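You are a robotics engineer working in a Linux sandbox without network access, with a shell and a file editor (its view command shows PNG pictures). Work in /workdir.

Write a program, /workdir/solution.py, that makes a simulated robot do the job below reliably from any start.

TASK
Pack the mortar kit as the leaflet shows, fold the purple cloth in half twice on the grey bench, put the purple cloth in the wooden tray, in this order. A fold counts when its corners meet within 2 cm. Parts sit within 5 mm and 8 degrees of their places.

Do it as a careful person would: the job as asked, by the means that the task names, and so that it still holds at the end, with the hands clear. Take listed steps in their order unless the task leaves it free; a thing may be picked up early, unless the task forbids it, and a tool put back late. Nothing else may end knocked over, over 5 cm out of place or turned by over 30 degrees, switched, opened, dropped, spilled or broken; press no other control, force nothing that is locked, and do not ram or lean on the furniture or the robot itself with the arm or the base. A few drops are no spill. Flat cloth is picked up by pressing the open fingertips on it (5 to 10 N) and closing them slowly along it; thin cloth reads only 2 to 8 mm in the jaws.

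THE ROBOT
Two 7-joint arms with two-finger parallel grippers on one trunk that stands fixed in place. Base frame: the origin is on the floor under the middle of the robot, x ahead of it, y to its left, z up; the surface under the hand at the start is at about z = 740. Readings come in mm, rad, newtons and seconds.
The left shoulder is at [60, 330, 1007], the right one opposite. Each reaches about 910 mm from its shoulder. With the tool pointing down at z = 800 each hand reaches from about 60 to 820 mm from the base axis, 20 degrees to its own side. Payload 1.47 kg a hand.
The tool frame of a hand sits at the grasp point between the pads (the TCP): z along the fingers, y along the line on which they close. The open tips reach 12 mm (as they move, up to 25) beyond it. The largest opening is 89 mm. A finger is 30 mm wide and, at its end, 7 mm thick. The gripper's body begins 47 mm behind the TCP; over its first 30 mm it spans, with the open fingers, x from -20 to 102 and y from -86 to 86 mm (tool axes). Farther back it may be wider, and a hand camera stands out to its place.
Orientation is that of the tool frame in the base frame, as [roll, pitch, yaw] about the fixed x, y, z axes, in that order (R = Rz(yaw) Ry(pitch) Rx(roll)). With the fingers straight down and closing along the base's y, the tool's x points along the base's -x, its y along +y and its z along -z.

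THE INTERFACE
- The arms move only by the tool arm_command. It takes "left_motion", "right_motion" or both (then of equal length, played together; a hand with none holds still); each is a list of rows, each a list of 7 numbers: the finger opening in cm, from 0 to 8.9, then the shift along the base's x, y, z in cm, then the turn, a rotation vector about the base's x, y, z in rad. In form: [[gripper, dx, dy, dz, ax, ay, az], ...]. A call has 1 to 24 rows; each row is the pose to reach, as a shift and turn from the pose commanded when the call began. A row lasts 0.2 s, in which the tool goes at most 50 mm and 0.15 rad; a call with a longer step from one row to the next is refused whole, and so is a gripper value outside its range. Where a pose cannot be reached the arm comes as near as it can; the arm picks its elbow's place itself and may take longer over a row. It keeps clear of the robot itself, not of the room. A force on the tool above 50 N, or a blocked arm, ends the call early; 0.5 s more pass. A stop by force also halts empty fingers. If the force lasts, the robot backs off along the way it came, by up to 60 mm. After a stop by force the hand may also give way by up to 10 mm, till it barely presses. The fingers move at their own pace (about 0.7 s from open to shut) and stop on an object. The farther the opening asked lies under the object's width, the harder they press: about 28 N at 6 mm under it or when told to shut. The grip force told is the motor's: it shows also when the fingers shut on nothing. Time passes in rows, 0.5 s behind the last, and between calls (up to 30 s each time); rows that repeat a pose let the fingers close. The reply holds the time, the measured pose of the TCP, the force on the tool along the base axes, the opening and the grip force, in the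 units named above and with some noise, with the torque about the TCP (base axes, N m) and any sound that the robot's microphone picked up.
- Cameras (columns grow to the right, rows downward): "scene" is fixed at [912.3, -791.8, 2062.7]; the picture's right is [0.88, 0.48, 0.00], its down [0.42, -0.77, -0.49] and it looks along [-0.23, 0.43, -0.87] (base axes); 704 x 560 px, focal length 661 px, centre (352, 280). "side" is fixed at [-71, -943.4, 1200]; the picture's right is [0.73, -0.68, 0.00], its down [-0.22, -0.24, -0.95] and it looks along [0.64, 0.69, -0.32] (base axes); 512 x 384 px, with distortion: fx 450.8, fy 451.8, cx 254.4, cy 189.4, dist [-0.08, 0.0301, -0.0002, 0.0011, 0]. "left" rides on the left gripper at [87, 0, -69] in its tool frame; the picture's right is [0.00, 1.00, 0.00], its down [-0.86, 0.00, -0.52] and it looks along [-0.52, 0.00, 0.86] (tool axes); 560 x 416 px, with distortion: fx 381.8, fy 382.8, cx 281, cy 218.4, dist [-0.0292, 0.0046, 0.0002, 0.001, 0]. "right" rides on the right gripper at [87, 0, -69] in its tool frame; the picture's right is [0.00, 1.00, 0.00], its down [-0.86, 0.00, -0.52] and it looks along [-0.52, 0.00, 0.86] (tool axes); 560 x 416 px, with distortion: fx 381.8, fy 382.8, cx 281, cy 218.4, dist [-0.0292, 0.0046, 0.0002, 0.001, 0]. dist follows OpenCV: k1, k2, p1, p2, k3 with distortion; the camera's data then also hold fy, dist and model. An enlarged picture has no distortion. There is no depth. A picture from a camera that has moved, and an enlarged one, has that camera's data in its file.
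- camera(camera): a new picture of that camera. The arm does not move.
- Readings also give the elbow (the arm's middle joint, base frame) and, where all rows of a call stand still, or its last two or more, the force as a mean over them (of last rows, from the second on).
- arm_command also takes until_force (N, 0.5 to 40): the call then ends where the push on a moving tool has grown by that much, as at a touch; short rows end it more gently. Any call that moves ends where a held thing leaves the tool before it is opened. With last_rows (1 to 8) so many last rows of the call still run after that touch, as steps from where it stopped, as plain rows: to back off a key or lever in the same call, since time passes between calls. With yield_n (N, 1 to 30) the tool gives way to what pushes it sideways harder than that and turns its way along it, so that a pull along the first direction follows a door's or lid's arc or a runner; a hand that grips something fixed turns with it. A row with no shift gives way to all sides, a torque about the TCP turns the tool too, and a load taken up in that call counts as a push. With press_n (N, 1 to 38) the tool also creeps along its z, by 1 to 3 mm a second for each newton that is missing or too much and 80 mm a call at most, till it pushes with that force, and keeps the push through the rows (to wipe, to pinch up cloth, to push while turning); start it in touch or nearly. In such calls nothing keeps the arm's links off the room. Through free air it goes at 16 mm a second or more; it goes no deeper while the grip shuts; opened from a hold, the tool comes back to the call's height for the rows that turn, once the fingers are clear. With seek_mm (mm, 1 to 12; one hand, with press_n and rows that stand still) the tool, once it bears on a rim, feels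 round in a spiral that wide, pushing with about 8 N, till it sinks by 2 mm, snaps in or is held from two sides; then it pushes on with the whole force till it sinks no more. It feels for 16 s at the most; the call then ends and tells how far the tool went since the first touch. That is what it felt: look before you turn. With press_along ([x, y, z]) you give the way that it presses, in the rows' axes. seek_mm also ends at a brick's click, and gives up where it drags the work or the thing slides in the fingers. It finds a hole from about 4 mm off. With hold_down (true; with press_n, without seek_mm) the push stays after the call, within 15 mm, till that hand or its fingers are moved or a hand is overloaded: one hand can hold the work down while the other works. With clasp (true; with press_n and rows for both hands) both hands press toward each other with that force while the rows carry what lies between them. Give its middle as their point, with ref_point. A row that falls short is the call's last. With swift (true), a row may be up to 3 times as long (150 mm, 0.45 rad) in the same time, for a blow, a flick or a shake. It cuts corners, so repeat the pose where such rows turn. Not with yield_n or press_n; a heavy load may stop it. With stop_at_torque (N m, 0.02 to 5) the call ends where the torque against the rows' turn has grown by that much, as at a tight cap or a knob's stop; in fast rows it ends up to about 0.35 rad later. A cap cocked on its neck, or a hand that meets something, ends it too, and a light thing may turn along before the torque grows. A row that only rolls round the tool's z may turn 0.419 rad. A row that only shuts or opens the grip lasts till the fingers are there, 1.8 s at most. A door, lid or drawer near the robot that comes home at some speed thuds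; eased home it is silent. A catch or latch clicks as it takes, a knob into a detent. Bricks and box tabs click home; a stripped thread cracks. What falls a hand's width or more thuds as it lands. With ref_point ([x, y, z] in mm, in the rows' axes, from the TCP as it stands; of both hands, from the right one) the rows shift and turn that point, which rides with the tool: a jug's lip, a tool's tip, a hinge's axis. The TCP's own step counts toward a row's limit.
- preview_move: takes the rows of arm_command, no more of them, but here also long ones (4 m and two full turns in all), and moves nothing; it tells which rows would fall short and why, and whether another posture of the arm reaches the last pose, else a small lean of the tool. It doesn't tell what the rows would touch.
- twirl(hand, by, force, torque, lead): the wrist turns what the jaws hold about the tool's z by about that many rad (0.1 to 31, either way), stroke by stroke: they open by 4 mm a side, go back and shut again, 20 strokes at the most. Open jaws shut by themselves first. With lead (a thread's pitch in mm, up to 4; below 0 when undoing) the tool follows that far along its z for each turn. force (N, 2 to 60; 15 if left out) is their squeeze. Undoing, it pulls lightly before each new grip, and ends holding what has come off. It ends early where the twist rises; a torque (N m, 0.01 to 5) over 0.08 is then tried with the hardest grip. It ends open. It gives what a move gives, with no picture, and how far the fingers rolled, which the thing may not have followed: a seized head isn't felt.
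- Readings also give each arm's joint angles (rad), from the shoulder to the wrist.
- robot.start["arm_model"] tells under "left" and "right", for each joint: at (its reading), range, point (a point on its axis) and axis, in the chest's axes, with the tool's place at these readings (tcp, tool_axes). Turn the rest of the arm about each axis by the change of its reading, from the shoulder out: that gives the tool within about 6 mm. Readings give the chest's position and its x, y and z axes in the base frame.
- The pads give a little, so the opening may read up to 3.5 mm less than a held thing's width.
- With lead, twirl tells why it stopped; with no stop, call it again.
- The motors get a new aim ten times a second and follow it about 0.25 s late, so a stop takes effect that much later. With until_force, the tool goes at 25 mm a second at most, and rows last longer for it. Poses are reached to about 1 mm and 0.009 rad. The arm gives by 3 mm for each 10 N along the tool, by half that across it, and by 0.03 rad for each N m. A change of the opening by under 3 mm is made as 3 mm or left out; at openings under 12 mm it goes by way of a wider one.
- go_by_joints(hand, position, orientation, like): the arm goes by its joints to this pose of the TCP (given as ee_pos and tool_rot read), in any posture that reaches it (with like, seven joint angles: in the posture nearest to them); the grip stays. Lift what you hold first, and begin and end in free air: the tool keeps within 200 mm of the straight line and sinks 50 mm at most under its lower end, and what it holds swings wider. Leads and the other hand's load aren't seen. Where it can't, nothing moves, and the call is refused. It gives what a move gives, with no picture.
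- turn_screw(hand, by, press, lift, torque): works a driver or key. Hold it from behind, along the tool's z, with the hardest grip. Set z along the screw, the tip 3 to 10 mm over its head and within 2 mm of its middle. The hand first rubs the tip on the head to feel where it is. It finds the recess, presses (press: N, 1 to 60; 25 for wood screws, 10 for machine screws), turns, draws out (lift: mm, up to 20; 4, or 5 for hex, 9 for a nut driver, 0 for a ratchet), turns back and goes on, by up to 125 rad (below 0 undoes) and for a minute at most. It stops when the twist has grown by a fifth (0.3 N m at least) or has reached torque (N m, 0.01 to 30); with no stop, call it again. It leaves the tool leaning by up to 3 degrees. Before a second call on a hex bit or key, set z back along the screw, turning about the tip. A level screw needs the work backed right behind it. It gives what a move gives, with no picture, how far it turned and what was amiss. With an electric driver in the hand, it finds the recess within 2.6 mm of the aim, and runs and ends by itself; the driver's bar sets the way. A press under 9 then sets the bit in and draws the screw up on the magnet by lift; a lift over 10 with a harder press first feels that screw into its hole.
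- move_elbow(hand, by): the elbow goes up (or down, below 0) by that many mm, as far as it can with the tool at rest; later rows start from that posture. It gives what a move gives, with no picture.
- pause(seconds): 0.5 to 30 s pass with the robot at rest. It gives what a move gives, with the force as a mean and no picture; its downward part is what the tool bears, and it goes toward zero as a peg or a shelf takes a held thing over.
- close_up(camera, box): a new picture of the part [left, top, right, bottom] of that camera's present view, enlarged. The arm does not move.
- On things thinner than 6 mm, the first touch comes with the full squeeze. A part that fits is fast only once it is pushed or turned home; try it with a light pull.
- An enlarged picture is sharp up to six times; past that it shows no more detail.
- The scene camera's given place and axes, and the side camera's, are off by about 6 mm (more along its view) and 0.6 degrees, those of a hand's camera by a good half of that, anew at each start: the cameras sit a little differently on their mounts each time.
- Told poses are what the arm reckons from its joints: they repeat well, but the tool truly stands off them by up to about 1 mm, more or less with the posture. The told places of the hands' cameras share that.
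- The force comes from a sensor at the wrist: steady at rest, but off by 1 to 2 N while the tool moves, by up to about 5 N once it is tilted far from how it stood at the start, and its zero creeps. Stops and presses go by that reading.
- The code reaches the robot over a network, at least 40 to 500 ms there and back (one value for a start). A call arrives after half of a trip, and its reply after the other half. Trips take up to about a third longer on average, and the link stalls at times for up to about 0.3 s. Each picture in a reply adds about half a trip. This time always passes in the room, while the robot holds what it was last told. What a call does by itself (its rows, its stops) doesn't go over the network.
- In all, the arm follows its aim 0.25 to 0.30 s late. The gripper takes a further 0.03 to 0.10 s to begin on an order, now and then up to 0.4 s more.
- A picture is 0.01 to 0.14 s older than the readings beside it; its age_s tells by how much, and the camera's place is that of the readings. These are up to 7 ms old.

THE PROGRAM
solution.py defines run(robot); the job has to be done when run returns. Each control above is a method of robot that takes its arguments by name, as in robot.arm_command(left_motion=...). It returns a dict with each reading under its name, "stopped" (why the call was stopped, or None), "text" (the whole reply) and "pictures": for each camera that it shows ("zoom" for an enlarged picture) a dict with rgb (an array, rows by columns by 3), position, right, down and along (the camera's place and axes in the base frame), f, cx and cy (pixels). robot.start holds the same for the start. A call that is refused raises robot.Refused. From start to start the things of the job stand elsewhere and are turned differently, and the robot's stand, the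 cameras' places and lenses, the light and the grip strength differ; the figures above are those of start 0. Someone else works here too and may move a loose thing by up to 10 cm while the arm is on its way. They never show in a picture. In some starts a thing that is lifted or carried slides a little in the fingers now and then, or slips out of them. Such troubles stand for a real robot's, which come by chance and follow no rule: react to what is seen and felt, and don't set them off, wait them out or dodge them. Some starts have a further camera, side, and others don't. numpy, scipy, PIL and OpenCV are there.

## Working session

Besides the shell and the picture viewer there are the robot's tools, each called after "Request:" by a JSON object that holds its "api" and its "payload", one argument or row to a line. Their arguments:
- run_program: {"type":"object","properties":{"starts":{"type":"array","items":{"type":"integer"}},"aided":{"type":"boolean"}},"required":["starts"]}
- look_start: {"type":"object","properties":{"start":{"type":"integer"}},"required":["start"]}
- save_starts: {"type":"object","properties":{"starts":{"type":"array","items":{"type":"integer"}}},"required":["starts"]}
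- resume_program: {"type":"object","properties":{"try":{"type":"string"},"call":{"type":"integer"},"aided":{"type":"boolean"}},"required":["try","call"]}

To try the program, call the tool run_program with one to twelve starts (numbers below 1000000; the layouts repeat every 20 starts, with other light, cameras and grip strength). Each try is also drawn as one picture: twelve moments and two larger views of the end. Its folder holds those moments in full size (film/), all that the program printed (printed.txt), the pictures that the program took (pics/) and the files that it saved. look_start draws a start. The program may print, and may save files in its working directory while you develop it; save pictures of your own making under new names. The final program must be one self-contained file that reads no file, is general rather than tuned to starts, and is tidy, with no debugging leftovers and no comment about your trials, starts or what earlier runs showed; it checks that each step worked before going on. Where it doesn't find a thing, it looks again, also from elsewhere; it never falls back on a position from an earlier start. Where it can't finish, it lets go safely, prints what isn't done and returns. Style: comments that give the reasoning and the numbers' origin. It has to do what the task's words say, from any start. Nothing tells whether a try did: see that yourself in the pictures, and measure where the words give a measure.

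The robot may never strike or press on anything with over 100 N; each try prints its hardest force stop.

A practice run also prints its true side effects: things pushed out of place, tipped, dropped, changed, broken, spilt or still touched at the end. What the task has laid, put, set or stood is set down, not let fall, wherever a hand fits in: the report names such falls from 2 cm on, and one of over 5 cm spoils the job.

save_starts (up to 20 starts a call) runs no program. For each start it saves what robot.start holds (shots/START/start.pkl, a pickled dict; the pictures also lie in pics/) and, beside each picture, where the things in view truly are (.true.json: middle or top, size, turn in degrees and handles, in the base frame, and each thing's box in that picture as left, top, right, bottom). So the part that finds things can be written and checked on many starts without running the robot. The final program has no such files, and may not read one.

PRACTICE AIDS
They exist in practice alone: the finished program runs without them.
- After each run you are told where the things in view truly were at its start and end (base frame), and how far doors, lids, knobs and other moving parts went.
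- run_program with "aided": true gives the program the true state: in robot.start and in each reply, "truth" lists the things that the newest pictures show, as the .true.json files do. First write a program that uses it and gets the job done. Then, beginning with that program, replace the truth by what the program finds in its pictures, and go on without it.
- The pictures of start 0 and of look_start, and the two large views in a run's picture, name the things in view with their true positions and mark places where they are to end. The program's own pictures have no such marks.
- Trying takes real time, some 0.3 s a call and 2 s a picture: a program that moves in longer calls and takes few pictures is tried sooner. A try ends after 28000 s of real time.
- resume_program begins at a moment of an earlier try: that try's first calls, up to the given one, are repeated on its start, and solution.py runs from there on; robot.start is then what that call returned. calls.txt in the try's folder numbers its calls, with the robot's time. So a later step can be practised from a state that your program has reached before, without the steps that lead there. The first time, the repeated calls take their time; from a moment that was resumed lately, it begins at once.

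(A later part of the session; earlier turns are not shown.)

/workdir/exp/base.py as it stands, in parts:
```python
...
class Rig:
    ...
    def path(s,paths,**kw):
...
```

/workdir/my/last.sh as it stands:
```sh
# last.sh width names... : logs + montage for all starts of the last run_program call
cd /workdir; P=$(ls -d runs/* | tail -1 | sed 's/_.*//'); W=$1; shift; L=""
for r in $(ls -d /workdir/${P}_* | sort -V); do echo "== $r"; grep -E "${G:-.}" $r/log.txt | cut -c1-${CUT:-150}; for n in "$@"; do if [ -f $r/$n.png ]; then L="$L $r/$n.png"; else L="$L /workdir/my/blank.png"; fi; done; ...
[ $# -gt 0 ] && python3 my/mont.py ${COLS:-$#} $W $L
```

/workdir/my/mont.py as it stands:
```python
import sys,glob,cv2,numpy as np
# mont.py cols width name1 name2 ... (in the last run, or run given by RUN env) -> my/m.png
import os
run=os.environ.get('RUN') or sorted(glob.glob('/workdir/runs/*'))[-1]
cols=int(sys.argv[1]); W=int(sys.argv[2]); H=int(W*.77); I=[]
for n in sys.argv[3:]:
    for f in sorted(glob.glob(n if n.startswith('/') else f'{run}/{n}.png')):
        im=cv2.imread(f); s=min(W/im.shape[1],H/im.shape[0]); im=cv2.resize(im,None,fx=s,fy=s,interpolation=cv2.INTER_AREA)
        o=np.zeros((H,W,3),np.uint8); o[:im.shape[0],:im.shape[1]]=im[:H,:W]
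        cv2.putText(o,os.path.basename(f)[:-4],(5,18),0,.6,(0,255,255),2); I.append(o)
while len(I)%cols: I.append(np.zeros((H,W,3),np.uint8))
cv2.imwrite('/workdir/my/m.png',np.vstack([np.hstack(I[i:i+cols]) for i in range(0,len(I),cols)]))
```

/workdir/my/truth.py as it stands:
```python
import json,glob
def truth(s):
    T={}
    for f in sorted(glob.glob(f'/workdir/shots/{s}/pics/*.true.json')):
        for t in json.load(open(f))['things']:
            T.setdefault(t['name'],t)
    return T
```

Request:
{"api": "run_program", "payload": {
  "starts": [0,3,15,16,8,19,5,10,2,4,7,6],
  "aided": true
}}

```text
start 0: the program ran to its end; ended at 108 s after 53 calls; force stops 0; side effects: none; picture: runs/028_start0/film.png
truly, at the start (base frame, mm): brass mortar middle [434.0, 241.0, 762.0], turned 142.0 degrees; cup sieve middle [331.0, 285.0, 754.0], turned 136.0 degrees; knobbed cover middle [491.0, 108.0, 754.0], turned -13.0 degrees; brass pestle middle [478.0, 424.0, 751.0], turned -36.0 degrees; small brush middle [374.0, 84.0, 747.0], turned -93.0 degrees; powder scoop middle [374.0, -205.0, 748.0], turned -124.0 degrees; purple cloth middle [616.0, -169.0, 741.0], its own corners [[457.0, -345.0, 741.0], [739.0, -363.0, 741.0], [767.0, 0.0, 741.0], [484.0, 17.0, 741.0]], 100% lying open; grey bench top [670.0, -150.0, 740.0], turned -90.0 degrees; wipe tray top [593.0, -495.0, 745.0], turned -97.0 degrees; wooden tray middle [593.0, -495.0, 755.0], turned -97.0 degrees; kit board middle [637.0, 178.0, 754.0], turned -90.0 degrees
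truly, at the end (base frame, mm): brass mortar middle [434.0, 241.0, 762.0], turned 142.0 degrees; cup sieve middle [331.0, 285.0, 754.0], turned 136.0 degrees; knobbed cover middle [491.0, 108.0, 754.0], turned -13.0 degrees; brass pestle middle [478.0, 424.0, 751.0], turned -36.0 degrees; small brush middle [374.0, 84.0, 747.0], turned -93.0 degrees; powder scoop middle [374.0, -205.0, 748.0], turned -124.0 degrees; purple cloth middle [591.0, -494.0, 750.0], its own corners [[665.0, -421.0, 756.0], [663.0, -416.0, 754.0], [669.0, -410.0, 748.0], [666.0, -415.0, 746.0]], 27% lying open; grey bench top [670.0, -150.0, 740.0], turned -90.0 degrees; wipe tray top [593.0, -495.0, 745.0], turned -97.0 degrees; wooden tray middle [593.0, -495.0, 755.0], turned -97.0 degrees; kit board middle [637.0, 178.0, 754.0], turned -90.0 degrees

start 3: the program ran to its end; ended at 114 s after 53 calls; force stops 0; side effects: none; picture: runs/028_start3/film.png
truly, at the start (base frame, mm): brass mortar middle [375.0, 322.0, 762.0], turned 92.0 degrees; cup sieve middle [344.0, 179.0, 754.0], turned 82.0 degrees; knobbed cover middle [440.0, 198.0, 754.0], turned 95.0 degrees; brass pestle middle [414.0, 492.0, 751.0], turned 23.0 degrees; small brush middle [299.0, 288.0, 747.0], turned -96.0 degrees; powder scoop middle [352.0, -54.0, 748.0], turned 166.0 degrees; purple cloth middle [565.0, -69.0, 741.0], its own corners [[406.0, -246.0, 741.0], [689.0, -263.0, 741.0], [717.0, 99.0, 741.0], [434.0, 117.0, 741.0]], 100% lying open; grey bench top [620.0, -50.0, 740.0], turned -90.0 degrees; wipe tray top [592.0, -436.0, 745.0], turned -105.0 degrees; kit board middle [587.0, 278.0, 754.0], turned -90.0 degrees
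truly, at the end (base frame, mm): brass mortar middle [375.0, 322.0, 762.0], turned 92.0 degrees; cup sieve middle [344.0, 179.0, 754.0], turned 82.0 degrees; knobbed cover middle [440.0, 198.0, 754.0], turned 95.0 degrees; brass pestle middle [414.0, 492.0, 751.0], turned 23.0 degrees; small brush middle [299.0, 288.0, 747.0], turned -96.0 degrees; powder scoop middle [352.0, -54.0, 748.0], turned 166.0 degrees; purple cloth middle [588.0, -432.0, 750.0], its own corners [[671.0, -370.0, 758.0], [668.0, -368.0, 753.0], [677.0, -359.0, 748.0], [674.0, -361.0, 746.0]], 28% lying open; grey bench top [620.0, -50.0, 740.0], turned -90.0 degrees; wipe tray top [592.0, -436.0, 745.0], turned -105.0 degrees; wooden tray middle [592.0, -436.0, 755.0], turned -105.0 degrees; kit board middle [587.0, 278.0, 754.0], turned -90.0 degrees; kit leaflet middle [813.0, 338.0, 873.0], turned -90.0 degrees

start 15: the program ran to its end; ended at 111 s after 53 calls; force stops 0; side effects: none; picture: runs/028_start15/film.png
truly, at the start (base frame, mm): brass mortar middle [337.0, 468.0, 762.0], turned -6.0 degrees; cup sieve middle [515.0, 455.0, 754.0], turned 116.0 degrees; knobbed cover middle [415.0, 151.0, 754.0], turned 178.0 degrees; brass pestle middle [416.0, 332.0, 751.0], turned 128.0 degrees; small brush middle [305.0, 149.0, 747.0], turned 94.0 degrees; powder scoop middle [379.0, 33.0, 748.0], turned 115.0 degrees; purple cloth middle [564.0, -79.0, 741.0], its own corners [[403.0, -253.0, 741.0], [685.0, -274.0, 741.0], [718.0, 87.0, 741.0], [436.0, 108.0, 741.0]], 100% lying open; grey bench top [620.0, -50.0, 740.0], turned -90.0 degrees; wipe tray top [545.0, -454.0, 745.0], turned -119.0 degrees; kit board middle [587.0, 278.0, 754.0], turned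 -90.0 degrees; wooden tray middle [545.0, -454.0, 755.0], turned -119.0 degrees
truly, at the end (base frame, mm): brass mortar middle [337.0, 468.0, 762.0], turned -6.0 degrees; cup sieve middle [515.0, 455.0, 754.0], turned 116.0 degrees; knobbed cover middle [415.0, 151.0, 754.0], turned 178.0 degrees; brass pestle middle [416.0, 332.0, 751.0], turned 128.0 degrees; small brush middle [305.0, 149.0, 747.0], turned 94.0 degrees; powder scoop middle [379.0, 33.0, 748.0], turned 115.0 degrees; purple cloth middle [542.0, -447.0, 750.0], its own corners [[642.0, -413.0, 756.0], [636.0, -402.0, 751.0], [644.0, -397.0, 748.0], [641.0, -401.0, 746.0]], 28% lying open; grey bench top [620.0, -50.0, 740.0], turned -90.0 degrees; wipe tray top [545.0, -454.0, 745.0], turned -119.0 degrees; wooden tray middle [545.0, -454.0, 755.0], turned -119.0 degrees; kit board middle [587.0, 278.0, 754.0], turned -90.0 degrees

start 16: the program ran to its end; ended at 114 s after 53 calls; force stops 0; side effects: none; picture: runs/028_start16/film.png
truly, at the start (base frame, mm): brass mortar middle [458.0, 472.0, 762.0], turned -68.0 degrees; cup sieve middle [437.0, 280.0, 754.0], turned 90.0 degrees; knobbed cover middle [346.0, 174.0, 754.0], turned 167.0 degrees; brass pestle middle [378.0, 336.0, 751.0], turned 83.0 degrees; small brush middle [292.0, 335.0, 747.0], turned 119.0 degrees; powder scoop middle [369.0, 0.0, 748.0], turned -2.0 degrees; purple cloth middle [578.0, -48.0, 741.0], its own corners [[411.0, -216.0, 741.0], [692.0, -248.0, 741.0], [738.0, 113.0, 741.0], [457.0, 144.0, 741.0]], 100% lying open; grey bench top [620.0, -50.0, 740.0], turned -90.0 degrees; wipe tray top [618.0, -420.0, 745.0], turned -105.0 degrees; kit board middle [587.0,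 278.0, 754.0], turned -90.0 degrees; kit leaflet middle [803.0, 382.0, 873.0], turned -86.0 degrees; wooden tray middle [618.0, -420.0, 755.0], turned -105.0 degrees
truly, at the end (base frame, mm): brass mortar middle [458.0, 472.0, 762.0], turned -68.0 degrees; cup sieve middle [437.0, 280.0, 754.0], turned 90.0 degrees; knobbed cover middle [346.0, 174.0, 754.0], turned 167.0 degrees; brass pestle middle [378.0, 336.0, 751.0], turned 83.0 degrees; small brush middle [292.0, 335.0, 747.0], turned 119.0 degrees; powder scoop middle [369.0, 0.0, 748.0], turned -2.0 degrees; purple cloth middle [609.0, -412.0, 750.0], its own corners [[688.0, -353.0, 757.0], [687.0, -345.0, 751.0], [692.0, -330.0, 754.0], [690.0, -334.0, 746.0]], 28% lying open; grey bench top [620.0, -50.0, 740.0], turned -90.0 degrees; wipe tray top [618.0, -420.0, 745.0], turned -105.0 degrees; wooden tray middle [618.0, -420.0, 755.0], turned -105.0 degrees; kit board middle [587.0, 278.0, 754.0], turned -90.0 degrees; kit leaflet middle [803.0, 382.0, 873.0], turned -86.0 degrees

start 8: the program ran to its end; ended at 110 s after 53 calls; force stops 0; side effects: none; picture: runs/028_start8/film.png
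truly, at the start (base frame, mm): brass mortar middle [469.0, 489.0, 762.0], turned 50.0 degrees; cup sieve middle [410.0, 322.0, 754.0], turned 80.0 degrees; knobbed cover middle [425.0, 239.0, 754.0], turned 88.0 degrees; brass pestle middle [389.0, 463.0, 751.0], turned -92.0 degrees; small brush middle [337.0, 242.0, 747.0], turned 85.0 degrees; powder scoop middle [335.0, 117.0, 748.0], turned -145.0 degrees; purple cloth middle [578.0, -1.0, 741.0], its own corners [[412.0, -170.0, 741.0], [693.0, -200.0, 741.0], [738.0, 160.0, 741.0], [456.0, 191.0, 741.0]], 100% lying open; grey bench top [620.0, 0.0, 740.0], turned -90.0 degrees; wipe tray top [612.0, -380.0, 745.0], turned -97.0 degrees; kit board middle [587.0, 328.0, 754.0], turned -90.0 degrees
truly, at the end (base frame, mm): brass mortar middle [469.0, 489.0, 762.0], turned 50.0 degrees; cup sieve middle [410.0, 322.0, 754.0], turned 80.0 degrees; knobbed cover middle [425.0, 239.0, 754.0], turned 88.0 degrees; brass pestle middle [389.0, 463.0, 751.0], turned -92.0 degrees; small brush middle [337.0, 242.0, 747.0], turned 85.0 degrees; powder scoop middle [335.0, 117.0, 748.0], turned -145.0 degrees; purple cloth middle [605.0, -372.0, 750.0], its own corners [[675.0, -302.0, 756.0], [675.0, -297.0, 753.0], [680.0, -283.0, 748.0], [677.0, -288.0, 746.0]], 28% lying open; grey bench top [620.0, 0.0, 740.0], turned -90.0 degrees; wipe tray top [612.0, -380.0, 745.0], turned -97.0 degrees; wooden tray middle [612.0, -380.0, 755.0], turned -97.0 degrees; kit board middle [587.0, 328.0, 754.0], turned -90.0 degrees

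start 19: the program ran to its end; ended at 119 s after 53 calls; force stops 0; side effects: none; picture: runs/028_start19/film.png
truly, at the start (base frame, mm): brass mortar middle [446.0, 418.0, 762.0], turned 20.0 degrees; cup sieve middle [393.0, 317.0, 754.0], turned 90.0 degrees; knobbed cover middle [434.0, 240.0, 754.0], turned 85.0 degrees; brass pestle middle [363.0, 476.0, 751.0], turned -90.0 degrees; small brush middle [313.0, 196.0, 747.0], turned -64.0 degrees; powder scoop middle [342.0, -1.0, 748.0], turned -173.0 degrees; purple cloth middle [567.0, -1.0, 741.0], its own corners [[399.0, -168.0, 741.0], [680.0, -201.0, 741.0], [728.0, 159.0, 741.0], [446.0, 191.0, 741.0]], 100% lying open; grey bench top [620.0, 0.0, 740.0], turned -90.0 degrees; wipe tray top [531.0, -381.0, 745.0], turned -115.0 degrees; kit board middle [587.0, 328.0, 754.0], turned -90.0 degrees; wooden tray middle [531.0, -381.0, 755.0], turned -115.0 degrees
truly, at the end (base frame, mm): brass mortar middle [446.0, 418.0, 762.0], turned 20.0 degrees; cup sieve middle [393.0, 317.0, 754.0], turned 90.0 degrees; knobbed cover middle [434.0, 240.0, 754.0], turned 85.0 degrees; brass pestle middle [363.0, 476.0, 751.0], turned -90.0 degrees; small brush middle [313.0, 196.0, 747.0], turned -64.0 degrees; powder scoop middle [342.0, -1.0, 748.0], turned -173.0 degrees; purple cloth middle [533.0, -378.0, 750.0], its own corners [[627.0, -327.0, 757.0], [629.0, -328.0, 752.0], [634.0, -331.0, 748.0], [629.0, -340.0, 746.0]], 28% lying open; grey bench top [620.0, 0.0, 740.0], turned -90.0 degrees; wipe tray top [531.0, -381.0, 745.0], turned -115.0 degrees; wooden tray middle [531.0, -381.0, 755.0], turned -115.0 degrees; kit board middle [587.0, 328.0, 754.0], turned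 -90.0 degrees

start 5: the program crashed; ended at 87 s after 39 calls; force stops 0; side effects: none; picture: runs/028_start5/film.png
truly, at the start (base frame, mm): brass mortar middle [502.0, 554.0, 762.0], turned 138.0 degrees; cup sieve middle [370.0, 390.0, 754.0], turned 82.0 degrees; knobbed cover middle [381.0, 518.0, 754.0], turned -54.0 degrees; brass pestle middle [275.0, 330.0, 751.0], turned -92.0 degrees; small brush middle [412.0, 248.0, 747.0], turned -106.0 degrees; powder scoop middle [337.0, 135.0, 748.0], turned 90.0 degrees; purple cloth middle [591.0, 18.0, 741.0], its own corners [[435.0, -160.0, 741.0], [718.0, -174.0, 741.0], [741.0, 189.0, 741.0], [458.0, 202.0, 741.0]], 100% lying open; grey bench top [620.0, 0.0, 740.0], turned -90.0 degrees; wipe tray top [550.0, -375.0, 745.0], turned -71.0 degrees; kit board middle [587.0, 328.0, 754.0], turned -90.0 degrees; kit leaflet middle [804.0, 410.0, 873.0], turned -85.0 degrees; wooden tray middle [550.0, -375.0, 755.0], turned -71.0 degrees
truly, at the end (base frame, mm): brass mortar middle [502.0, 554.0, 762.0], turned 138.0 degrees; cup sieve middle [370.0, 390.0, 754.0], turned 82.0 degrees; knobbed cover middle [381.0, 518.0, 754.0], turned -54.0 degrees; brass pestle middle [275.0, 330.0, 751.0], turned -92.0 degrees; small brush middle [412.0, 248.0, 747.0], turned -106.0 degrees; powder scoop middle [337.0, 135.0, 748.0], turned 90.0 degrees; purple cloth middle [510.0, 112.0, 746.0], its own corners [[573.0, 198.0, 755.0], [578.0, 196.0, 745.0], [584.0, 194.0, 743.0], [581.0, 190.0, 741.0]], 27% lying open; grey bench top [620.0, 0.0, 740.0], turned -90.0 degrees; wipe tray top [550.0, -375.0, 745.0], turned -71.0 degrees; kit board middle [589.0, 333.0, 754.0], turned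 -92.0 degrees; kit leaflet middle [804.0, 410.0, 873.0], turned -85.0 degrees
Traceback (most recent call last):
  File "solution.py", line 298, in run
    clamp(g,C,ex,ey,v); carry(g,ey,tray,v)
    ~~~~~^^^^^^^^^^^^^
  File "solution.py", line 278, in clamp
    g.path({h:[row(*q) for q in np.linspace(a,b,n+1)[1:]]+[row(*b)]*(3 if b[3]==0 else 0)}); g.say('wp',h); g.corners(f's{k}',h)
    ~~~~~~^^^^^^^^^^^^^^^^^^^^^^^^^^^^^^^^^^^^^^^^^^^^^^^^^^^^^^^^^^^^^^^^^^^^^^^^^^^^^^^^^
  File "solution.py", line 39, in path
    s.st=s.robot.arm_command(**a,**kw); s.n+=1
         ~~~~~~~~~~~~~~~~~~~^^^^^^^^^^
Refused: row 1 steps farther than a row can; nothing moved

start 10: the program ran to its end; ended at 113 s after 53 calls; force stops 0; side effects: none; picture: runs/028_start10/film.png
truly, at the start (base frame, mm): brass mortar middle [491.0, 503.0, 762.0], turned 29.0 degrees; cup sieve middle [357.0, 312.0, 754.0], turned -93.0 degrees; knobbed cover middle [399.0, 228.0, 754.0], turned 104.0 degrees; brass pestle middle [344.0, 501.0, 751.0], turned -179.0 degrees; small brush middle [277.0, 216.0, 747.0], turned -86.0 degrees; powder scoop middle [311.0, 83.0, 748.0], turned 82.0 degrees; purple cloth middle [524.0, -45.0, 741.0], its own corners [[366.0, -222.0, 741.0], [649.0, -238.0, 741.0], [675.0, 124.0, 741.0], [393.0, 140.0, 741.0]], 100% lying open; grey bench top [570.0, -50.0, 740.0], turned -90.0 degrees; wipe tray top [448.0, -408.0, 745.0], turned -102.0 degrees; kit board middle [537.0, 278.0, 754.0], turned -90.0 degrees; wooden tray middle [448.0, -408.0, 755.0], turned -102.0 degrees
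truly, at the end (base frame, mm): brass mortar middle [491.0, 503.0, 762.0], turned 29.0 degrees; cup sieve middle [357.0, 312.0, 754.0], turned -93.0 degrees; knobbed cover middle [399.0, 228.0, 754.0], turned 104.0 degrees; brass pestle middle [344.0, 501.0, 751.0], turned -179.0 degrees; small brush middle [277.0, 216.0, 747.0], turned -86.0 degrees; powder scoop middle [311.0, 83.0, 748.0], turned 82.0 degrees; purple cloth middle [446.0, -407.0, 750.0], its own corners [[527.0, -337.0, 757.0], [524.0, -332.0, 754.0], [531.0, -334.0, 748.0], [528.0, -339.0, 746.0]], 27% lying open; grey bench top [570.0, -50.0, 740.0], turned -90.0 degrees; wipe tray top [448.0, -408.0, 745.0], turned -102.0 degrees; wooden tray middle [448.0, -408.0, 755.0], turned -102.0 degrees; kit board middle [537.0, 278.0, 754.0], turned -90.0 degrees; kit leaflet middle [803.0, 294.0, 873.0], turned -95.0 degrees

start 2: the program ran to its end; ended at 124 s after 53 calls; force stops 0; side effects: none; picture: runs/028_start2/film.png
truly, at the start (base frame, mm): brass mortar middle [296.0, 172.0, 762.0], turned 19.0 degrees; cup sieve middle [429.0, 230.0, 754.0], turned 85.0 degrees; knobbed cover middle [347.0, -221.0, 754.0], turned 115.0 degrees; brass pestle middle [515.0, 376.0, 751.0], turned -141.0 degrees; small brush middle [414.0, 101.0, 747.0], turned 119.0 degrees; powder scoop middle [347.0, -5.0, 748.0], turned -15.0 degrees; purple cloth middle [588.0, -151.0, 741.0], its own corners [[432.0, -329.0, 741.0], [714.0, -343.0, 741.0], [738.0, 19.0, 741.0], [455.0, 33.0, 741.0]], 100% lying open; grey bench top [620.0, -150.0, 740.0], turned -90.0 degrees; wipe tray top [535.0, -525.0, 745.0], turned -110.0 degrees; wooden tray middle [535.0, -525.0, 755.0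], turned -110.0 degrees; kit board middle [587.0, 178.0, 754.0], turned -90.0 degrees
truly, at the end (base frame, mm): brass mortar middle [296.0, 172.0, 762.0], turned 19.0 degrees; cup sieve middle [429.0, 230.0, 754.0], turned 85.0 degrees; knobbed cover middle [347.0, -221.0, 754.0], turned 115.0 degrees; brass pestle middle [515.0, 376.0, 751.0], turned -141.0 degrees; small brush middle [414.0, 101.0, 747.0], turned 119.0 degrees; powder scoop middle [347.0, -5.0, 748.0], turned -15.0 degrees; purple cloth middle [529.0, -516.0, 750.0], its own corners [[614.0, -464.0, 757.0], [616.0, -460.0, 751.0], [622.0, -446.0, 748.0], [619.0, -451.0, 746.0]], 28% lying open; grey bench top [620.0, -150.0, 740.0], turned -90.0 degrees; wipe tray top [535.0, -525.0, 745.0], turned -110.0 degrees; wooden tray middle [535.0, -525.0, 755.0], turned -110.0 degrees; kit board middle [587.0, 178.0, 754.0], turned -90.0 degrees

start 4: the program ran to its end; ended at 104 s after 53 calls; force stops 0; side effects: none; picture: runs/028_start4/film.png
truly, at the start (base frame, mm): brass mortar middle [533.0, 458.0, 762.0], turned 109.0 degrees; cup sieve middle [337.0, 235.0, 754.0], turned -91.0 degrees; knobbed cover middle [378.0, 127.0, 754.0], turned -105.0 degrees; brass pestle middle [368.0, 399.0, 751.0], turned 16.0 degrees; small brush middle [279.0, 122.0, 747.0], turned 77.0 degrees; powder scoop middle [337.0, -7.0, 748.0], turned 92.0 degrees; purple cloth middle [531.0, -132.0, 741.0], its own corners [[360.0, -297.0, 741.0], [640.0, -333.0, 741.0], [694.0, 25.0, 741.0], [413.0, 63.0, 741.0]], 100% lying open; grey bench top [570.0, -100.0, 740.0], turned -90.0 degrees; wipe tray top [475.0, -450.0, 745.0], turned -80.0 degrees; kit board middle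 [537.0, 228.0, 754.0], turned -90.0 degrees; wooden tray middle [475.0, -450.0, 755.0], turned -80.0 degrees
truly, at the end (base frame, mm): brass mortar middle [533.0, 458.0, 762.0], turned 109.0 degrees; cup sieve middle [337.0, 235.0, 754.0], turned -91.0 degrees; knobbed cover middle [378.0, 127.0, 754.0], turned -105.0 degrees; brass pestle middle [368.0, 399.0, 751.0], turned 16.0 degrees; small brush middle [279.0, 122.0, 747.0], turned 77.0 degrees; powder scoop middle [337.0, -7.0, 748.0], turned 92.0 degrees; purple cloth middle [475.0, -448.0, 750.0], its own corners [[528.0, -355.0, 760.0], [525.0, -351.0, 749.0], [526.0, -351.0, 748.0], [526.0, -357.0, 746.0]], 27% lying open; grey bench top [570.0, -100.0, 740.0], turned -90.0 degrees; wipe tray top [475.0, -450.0, 745.0], turned -80.0 degrees; wooden tray middle [475.0, -450.0, 755.0], turned -80.0 degrees; kit board middle [537.0, 228.0, 754.0], turned -90.0 degrees; kit leaflet middle [798.0, 249.0, 873.0], turned -86.0 degrees

start 7: the program ran to its end; ended at 119 s after 53 calls; force stops 0; side effects: none; picture: runs/028_start7/film.png
truly, at the start (base frame, mm): brass mortar middle [309.0, 228.0, 762.0], turned 92.0 degrees; cup sieve middle [442.0, 260.0, 754.0], turned 84.0 degrees; knobbed cover middle [431.0, 102.0, 754.0], turned -87.0 degrees; brass pestle middle [436.0, 386.0, 751.0], turned 132.0 degrees; small brush middle [330.0, 129.0, 747.0], turned 37.0 degrees; powder scoop middle [330.0, -78.0, 748.0], turned 135.0 degrees; purple cloth middle [565.0, -119.0, 741.0], its own corners [[407.0, -295.0, 741.0], [689.0, -313.0, 741.0], [717.0, 50.0, 741.0], [434.0, 67.0, 741.0]], 100% lying open; grey bench top [620.0, -100.0, 740.0], turned -90.0 degrees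; wipe tray top [501.0, -491.0, 745.0], turned -64.0 degrees; kit board middle [587.0, 228.0, 754.0], turned -90.0 degrees; wooden tray middle [501.0, -491.0, 755.0], turned -64.0 degrees
truly, at the end (base frame, mm): brass mortar middle [309.0, 228.0, 762.0], turned 92.0 degrees; cup sieve middle [442.0, 260.0, 754.0], turned 84.0 degrees; knobbed cover middle [431.0, 102.0, 754.0], turned -87.0 degrees; brass pestle middle [436.0, 386.0, 751.0], turned 132.0 degrees; small brush middle [330.0, 129.0, 747.0], turned 37.0 degrees; powder scoop middle [330.0, -78.0, 748.0], turned 135.0 degrees; purple cloth middle [496.0, -488.0, 750.0], its own corners [[520.0, -387.0, 758.0], [516.0, -387.0, 753.0], [514.0, -372.0, 748.0], [516.0, -379.0, 746.0]], 28% lying open; grey bench top [620.0, -100.0, 740.0], turned -90.0 degrees; wipe tray top [501.0, -491.0, 745.0], turned -64.0 degrees; wooden tray middle [501.0, -491.0, 755.0], turned -64.0 degrees; kit board middle [587.0, 228.0, 754.0], turned -90.0 degrees

start 6: the program ran to its end; ended at 105 s after 53 calls; force stops 0; side effects: none; picture: runs/028_start6/film.png
truly, at the start (base frame, mm): brass mortar middle [443.0, 528.0, 762.0], turned 106.0 degrees; cup sieve middle [362.0, 335.0, 754.0], turned 52.0 degrees; knobbed cover middle [364.0, 215.0, 754.0], turned 81.0 degrees; brass pestle middle [261.0, 411.0, 751.0], turned 87.0 degrees; small brush middle [271.0, 239.0, 747.0], turned -108.0 degrees; powder scoop middle [305.0, 0.0, 748.0], turned 89.0 degrees; purple cloth middle [527.0, -30.0, 741.0], its own corners [[366.0, -204.0, 741.0], [648.0, -226.0, 741.0], [682.0, 136.0, 741.0], [399.0, 158.0, 741.0]], 100% lying open; grey bench top [570.0, 0.0, 740.0], turned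 -90.0 degrees; wipe tray top [541.0, -392.0, 745.0], turned -88.0 degrees; kit board middle [537.0, 328.0, 754.0], turned -90.0 degrees; kit leaflet middle [786.0, 255.0, 873.0], turned -93.0 degrees
truly, at the end (base frame, mm): brass mortar middle [443.0, 528.0, 762.0], turned 106.0 degrees; cup sieve middle [362.0, 335.0, 754.0], turned 52.0 degrees; knobbed cover middle [364.0, 215.0, 754.0], turned 81.0 degrees; brass pestle middle [261.0, 411.0, 751.0], turned 87.0 degrees; small brush middle [271.0, 239.0, 747.0], turned -108.0 degrees; powder scoop middle [305.0, 0.0, 748.0], turned 89.0 degrees; purple cloth middle [550.0, -385.0, 750.0], its own corners [[606.0, -298.0, 757.0], [603.0, -296.0, 752.0], [605.0, -284.0, 754.0], [604.0, -288.0, 746.0]], 28% lying open; grey bench top [570.0, 0.0, 740.0], turned -90.0 degrees; wipe tray top [541.0, -392.0, 745.0], turned -88.0 degrees; wooden tray middle [541.0, -392.0, 755.0], turned -88.0 degrees; kit board middle [537.0, 328.0, 754.0], turned -90.0 degrees; kit leaflet middle [786.0, 255.0, 873.0], turned -93.0 degrees
```

```bash
cd /workdir && for r in $(ls -d runs/* | tail -12 | sort -V); do echo $r $(head -1 $r/log.txt | cut -c25-45) $(grep -E '^spread' $r/log.txt | tr -d ' ') $(grep -E 'wp r|up r' $r/log.txt | tail -2 | sed 's/.*w=//') $(grep -cE 'SHORT|STOP' $r/log.txt); done; G=xxx COLS=6 sh my/last.sh 330 s0 s1 r6 >/dev/null
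```

```text
runs/028_start0 , (16, 0, 52, 24), (2 spread14[[-6,8,11],[-2,6,5],[4,4,2]] spread614[[-1,-6,10],[-3,-1,8],[3,5,2]] 8.7 3.7 0
runs/028_start2 , (13, 0, 52, 29), (1 spread15[[-8,-1,12],[-3,1,4],[3,4,2]] spread621[[-1,-14,11],[0,-9,5],[2,6,2]] 3.1 3.1 0
runs/028_start3 , (16, 0, 52, 24), (2 spread15[[-8,4,13],[-5,3,4],[3,4,2]] spread616[[-1,-9,12],[-5,-8,7],[3,3,2]] 4.1 4.1 0
runs/028_start4 , (13, 0, 52, 20), (1 spread16[[-1,7,15],[2,7,2],[4,5,2]] spread614[[3,1,14],[1,6,3],[2,6,2]] 11.5 11.5 0
runs/028_start5 , (10, 0, 52, 24), (1 spread18[[-8,8,14],[-3,6,4],[3,4,2]] 8
runs/028_start6 , (13, 0, 52, 24), (1 spread14[[-6,6,12],[-3,5,5],[3,4,2]] spread615[[1,-10,11],[-2,-8,6],[1,4,8]] 4.7 4.3 0
runs/028_start7 , (13, 0, 52, 20), (1 spread16[[-6,5,14],[-5,4,4],[4,4,2]] spread619[[-1,-9,12],[-4,-7,7],[2,7,2]] 5.2 3.2 0
runs/028_start8 , (10, 0, 52, 24), (1 spread17[[-10,1,12],[-3,3,5],[4,4,2]] spread621[[-2,-14,10],[-2,-9,7],[3,5,2]] 2.9 2.9 0
runs/028_start10 , (13, 0, 52, 29), (1 spread15[[-6,8,12],[-4,7,5],[4,4,2]] spread611[[-1,2,11],[-5,6,8],[2,5,2]] 9.9 10.4 0
runs/028_start15 , (16, 0, 52, 24), (2 spread12[[-3,6,11],[-1,2,4],[3,4,2]] spread618[[6,-11,10],[-4,-3,5],[1,5,2]] 7.9 2.9 0
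runs/028_start16 , (16, 0, 52, 24), (2 spread14[[-6,-2,11],[-3,3,6],[4,3,2]] spread623[[1,-19,11],[-2,-11,5],[1,4,8]] 4.4 4.0 0
runs/028_start19 , (10, 0, 52, 24), (1 spread15[[-6,7,12],[-1,6,5],[3,4,2]] spread617[[-6,12,11],[-4,11,6],[2,10,2]] 2.8 2.8 0
```

View /workdir/my/m.png

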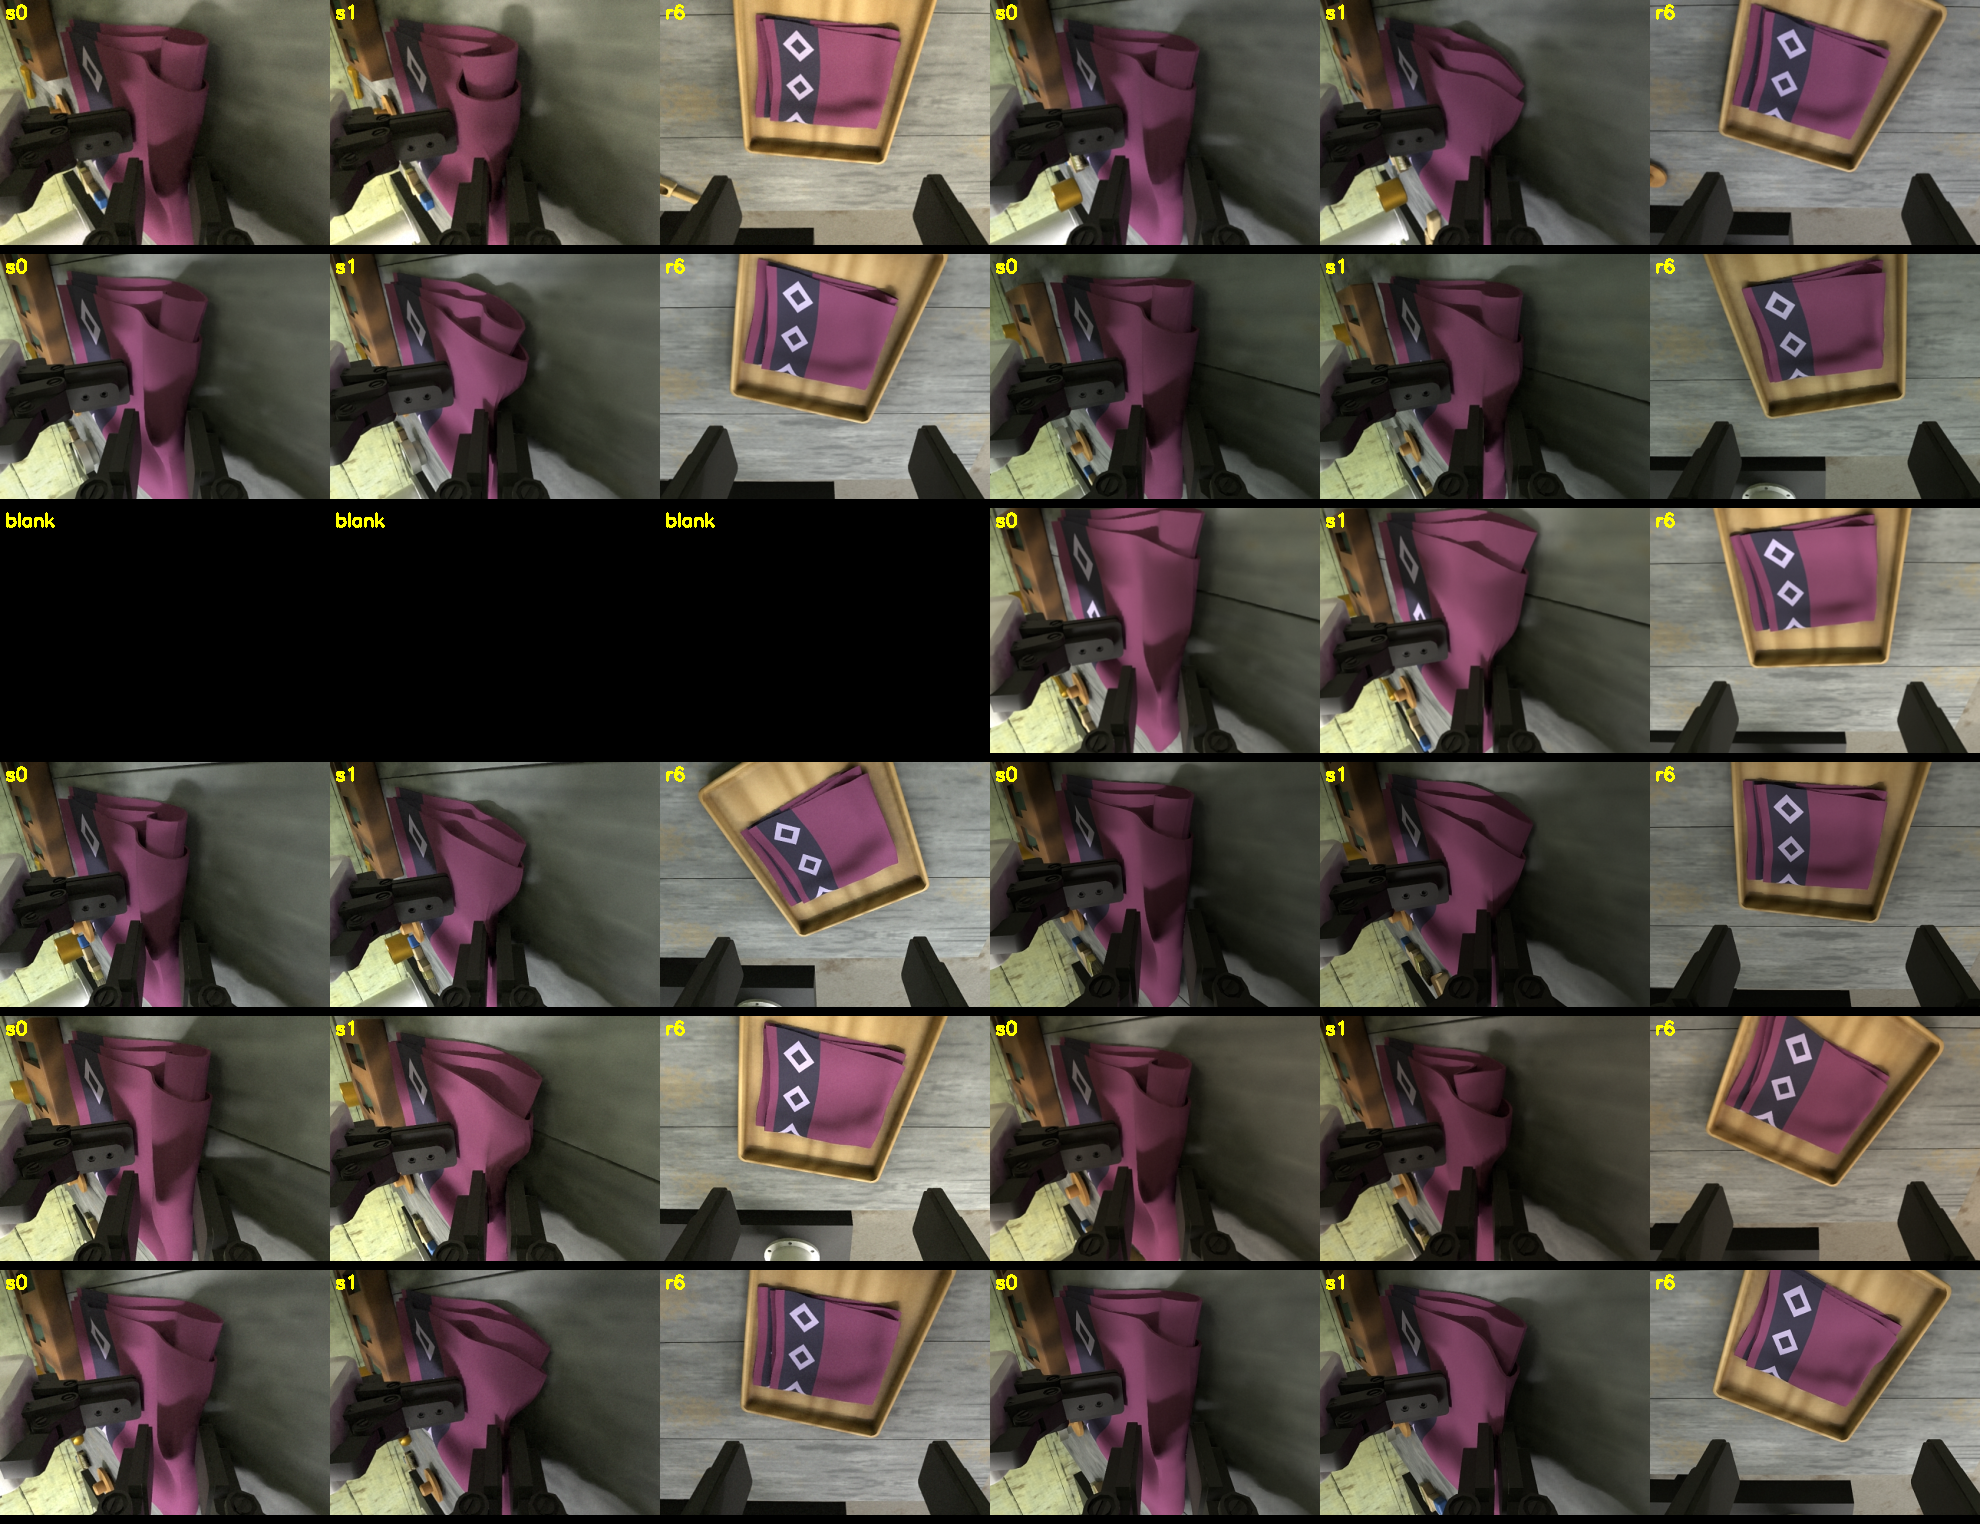

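```bash
cd /workdir
grep -E 'SHORT|STOP|^J' runs/028_start5/log.txt | cut -c1-110 | head -5; ls runs/003_start12 | tr '\n' ' '; python3 - <<'EOF'
import pickle,sys
sys.path.insert(0,'/workdir/my')
p=pickle.load(open('/workdir/runs/003_start12/board0.pkl','rb'))
print({k:(v if k!='rgb' else v.shape) for k,v in p.items()} if isinstance(p,dict) else type(p))
from truth import truth
for k,v in truth(12).items(): print(k,{a:b for a,b in v.items() if a not in('name','box')})
s=pickle.load(open('/workdir/shots/12/start.pkl','rb')); print(s.keys()); print({k:(v if k!='rgb' else v.shape) for k,v in s['pictures']['left'].items()})
EOF
```

```text
SHORT right [534. 189. 774.] [ 0.8   1.58 -0.01 -0.07  0.    1.63  0.86] t: 69.2 | left_ee_pos: [400.1, 449.8,
SHORT right [500. 192. 774.] [ 0.8   1.55 -0.   -0.05  0.01  1.65  0.87] t: 73.5 | left_ee_pos: [400.1, 449.8,
SHORT right [540. 102. 955.] [ 0.79  1.51 -0.   -0.07  0.    1.7   0.87] t: 77.6 | left_ee_pos: [400.1, 449.8,
SHORT right [504.  -3. 830.] [ 0.79  1.51 -0.01 -0.07  0.    1.7   0.87] t: 79.9 | left_ee_pos: [400.1, 449.8,
SHORT left [511. 167. 863.] [ 0.33  0.08 -0.18  2.27  0.5   0.82 -0.25] t: 82.6 | left_ee_pos: [500.0, 203.4, 
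board0.pkl board0.png board55.pkl board55.png brush0.pkl brush0.png brush55.pkl brush55.png calls.txt cover0.pkl cover0.png cover55.pkl cover55.png film film.png mortar0.pkl mortar0.png mortar55.pkl mortar55.png pestle0.pkl pestle0.png pestle55.pkl pestle55.png pics printed.txt scoop0.pkl scoop0.png scoop55.pkl scoop55.png sieve0.pkl sieve0.png sieve55.pkl sieve55.png solution.py {'position': array([588.1, 224.3, 981.5]), 'right': array([-0.0051,  1.    , -0.0049]), 'down': array([1.    , 0.0052, 0.0064]), 'along': array([ 0.0064, -0.0049, -1.    ]), 'f': 457.6, 'cx': 280.5, 'cy': 207.3, 'age_s': 0.055, 'rgb': (414, 560, 3)}
brass mortar {'centre': [585.0, 513.0, 762.0], 'size': [56.0, 56.0, 45.0], 'yaw': 56.0, 'tilt': 0, 'foot_top_z': [740.0, 785.0]}
cup sieve {'centre': [554.0, 341.0, 754.0], 'size': [56.0, 56.0, 28.0], 'yaw': 91.0, 'tilt': 0, 'foot_top_z': [740.0, 768.0]}
knobbed cover {'centre': [540.0, 223.0, 754.0], 'size': [56.0, 56.0, 29.0], 'yaw': 62.0, 'tilt': 0, 'foot_top_z': [740.0, 769.0]}
brass pestle {'centre': [431.0, 375.0, 751.0], 'size': [110.0, 22.0, 22.0], 'yaw': -65.0, 'tilt': 0, 'foot_top_z': [740.0, 762.0]}
small brush {'centre': [423.0, 216.0, 747.0], 'size': [108.0, 42.0, 14.0], 'yaw': 9.0, 'tilt': 0, 'foot_top_z': [740.0, 754.0]}
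powder scoop {'centre': [458.0, 86.0, 748.0], 'size': [100.0, 30.0, 17.0], 'yaw': -91.0, 'tilt': 0, 'foot_top_z': [740.0, 757.0]}
purple cloth {'centre': [676.0, -19.0, 741.0], 'corners': [[524.0, -201.0, 741.0], [807.0, -208.0, 741.0], [822.0, 155.0, 741.0], [539.0, 162.0, 741.0]], 'top_z': 742.0, 'own_corners': [[524.0, -201.0, 741.0], [807.0, -208.0, 741.0], [822.0, 155.0, 741.0], [539.0, 162.0, 741.0]], 'lies_open': 1.0}
grey bench {'top': [720.0, 0.0, 740.0], 'size': [1380.0, 710.0], 'yaw': -90.0}
wipe tray {'top': [681.0, -400.0, 745.0], 'size': [213.0, 248.0], 'yaw': -93.0}
kit board {'centre': [687.0, 328.0, 754.0], 'size': [215.0, 178.0, 28.0], 'yaw': -90.0, 'tilt': 0, 'foot_top_z': [740.0, 768.0]}
dict_keys(['stopped', 'text', 't', 'left_ee_pos', 'left_tool_rot', 'left_force', 'left_moment', 'left_gripper_width', 'left_grasp_force', 'left_joint angles', 'left_elbow', 'right_ee_pos', 'right_tool_rot', 'right_force', 'right_moment', 'right_gripper_width', 'right_grasp_force', 'right_joint angles', 'right_elbow', 'chest position', 'chest axes', 'pictures', 'arm_model'])
{'position': array([ 319.4,  222.4, 1155.5]), 'right': array([1.e-04, 1.e+00, 6.e-04]), 'down': array([ 8.551e-01, -5.000e-04,  5.185e-01]), 'along': array([ 5.185e-01,  5.000e-04, -8.551e-01]), 'f': 381.8, 'cx': 281.0, 'cy': 218.4, 'fy': 382.8, 'dist': array([-0.0292,  0.0046,  0.0002,  0.001 ,  0.    ]), 'model': 'radial', 'age_s': 0.028, 'rgb': (416, 560, 3)}
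```

```bash
cd /workdir && RUN=/workdir/runs/003_start12 python3 my/mont.py 4 490 mortar0 sieve0 cover0 pestle0 mortar55 sieve55 cover55 pestle55 brush0 scoop0 board0 board55 brush55 scoop55
```

```text
(no output)
```

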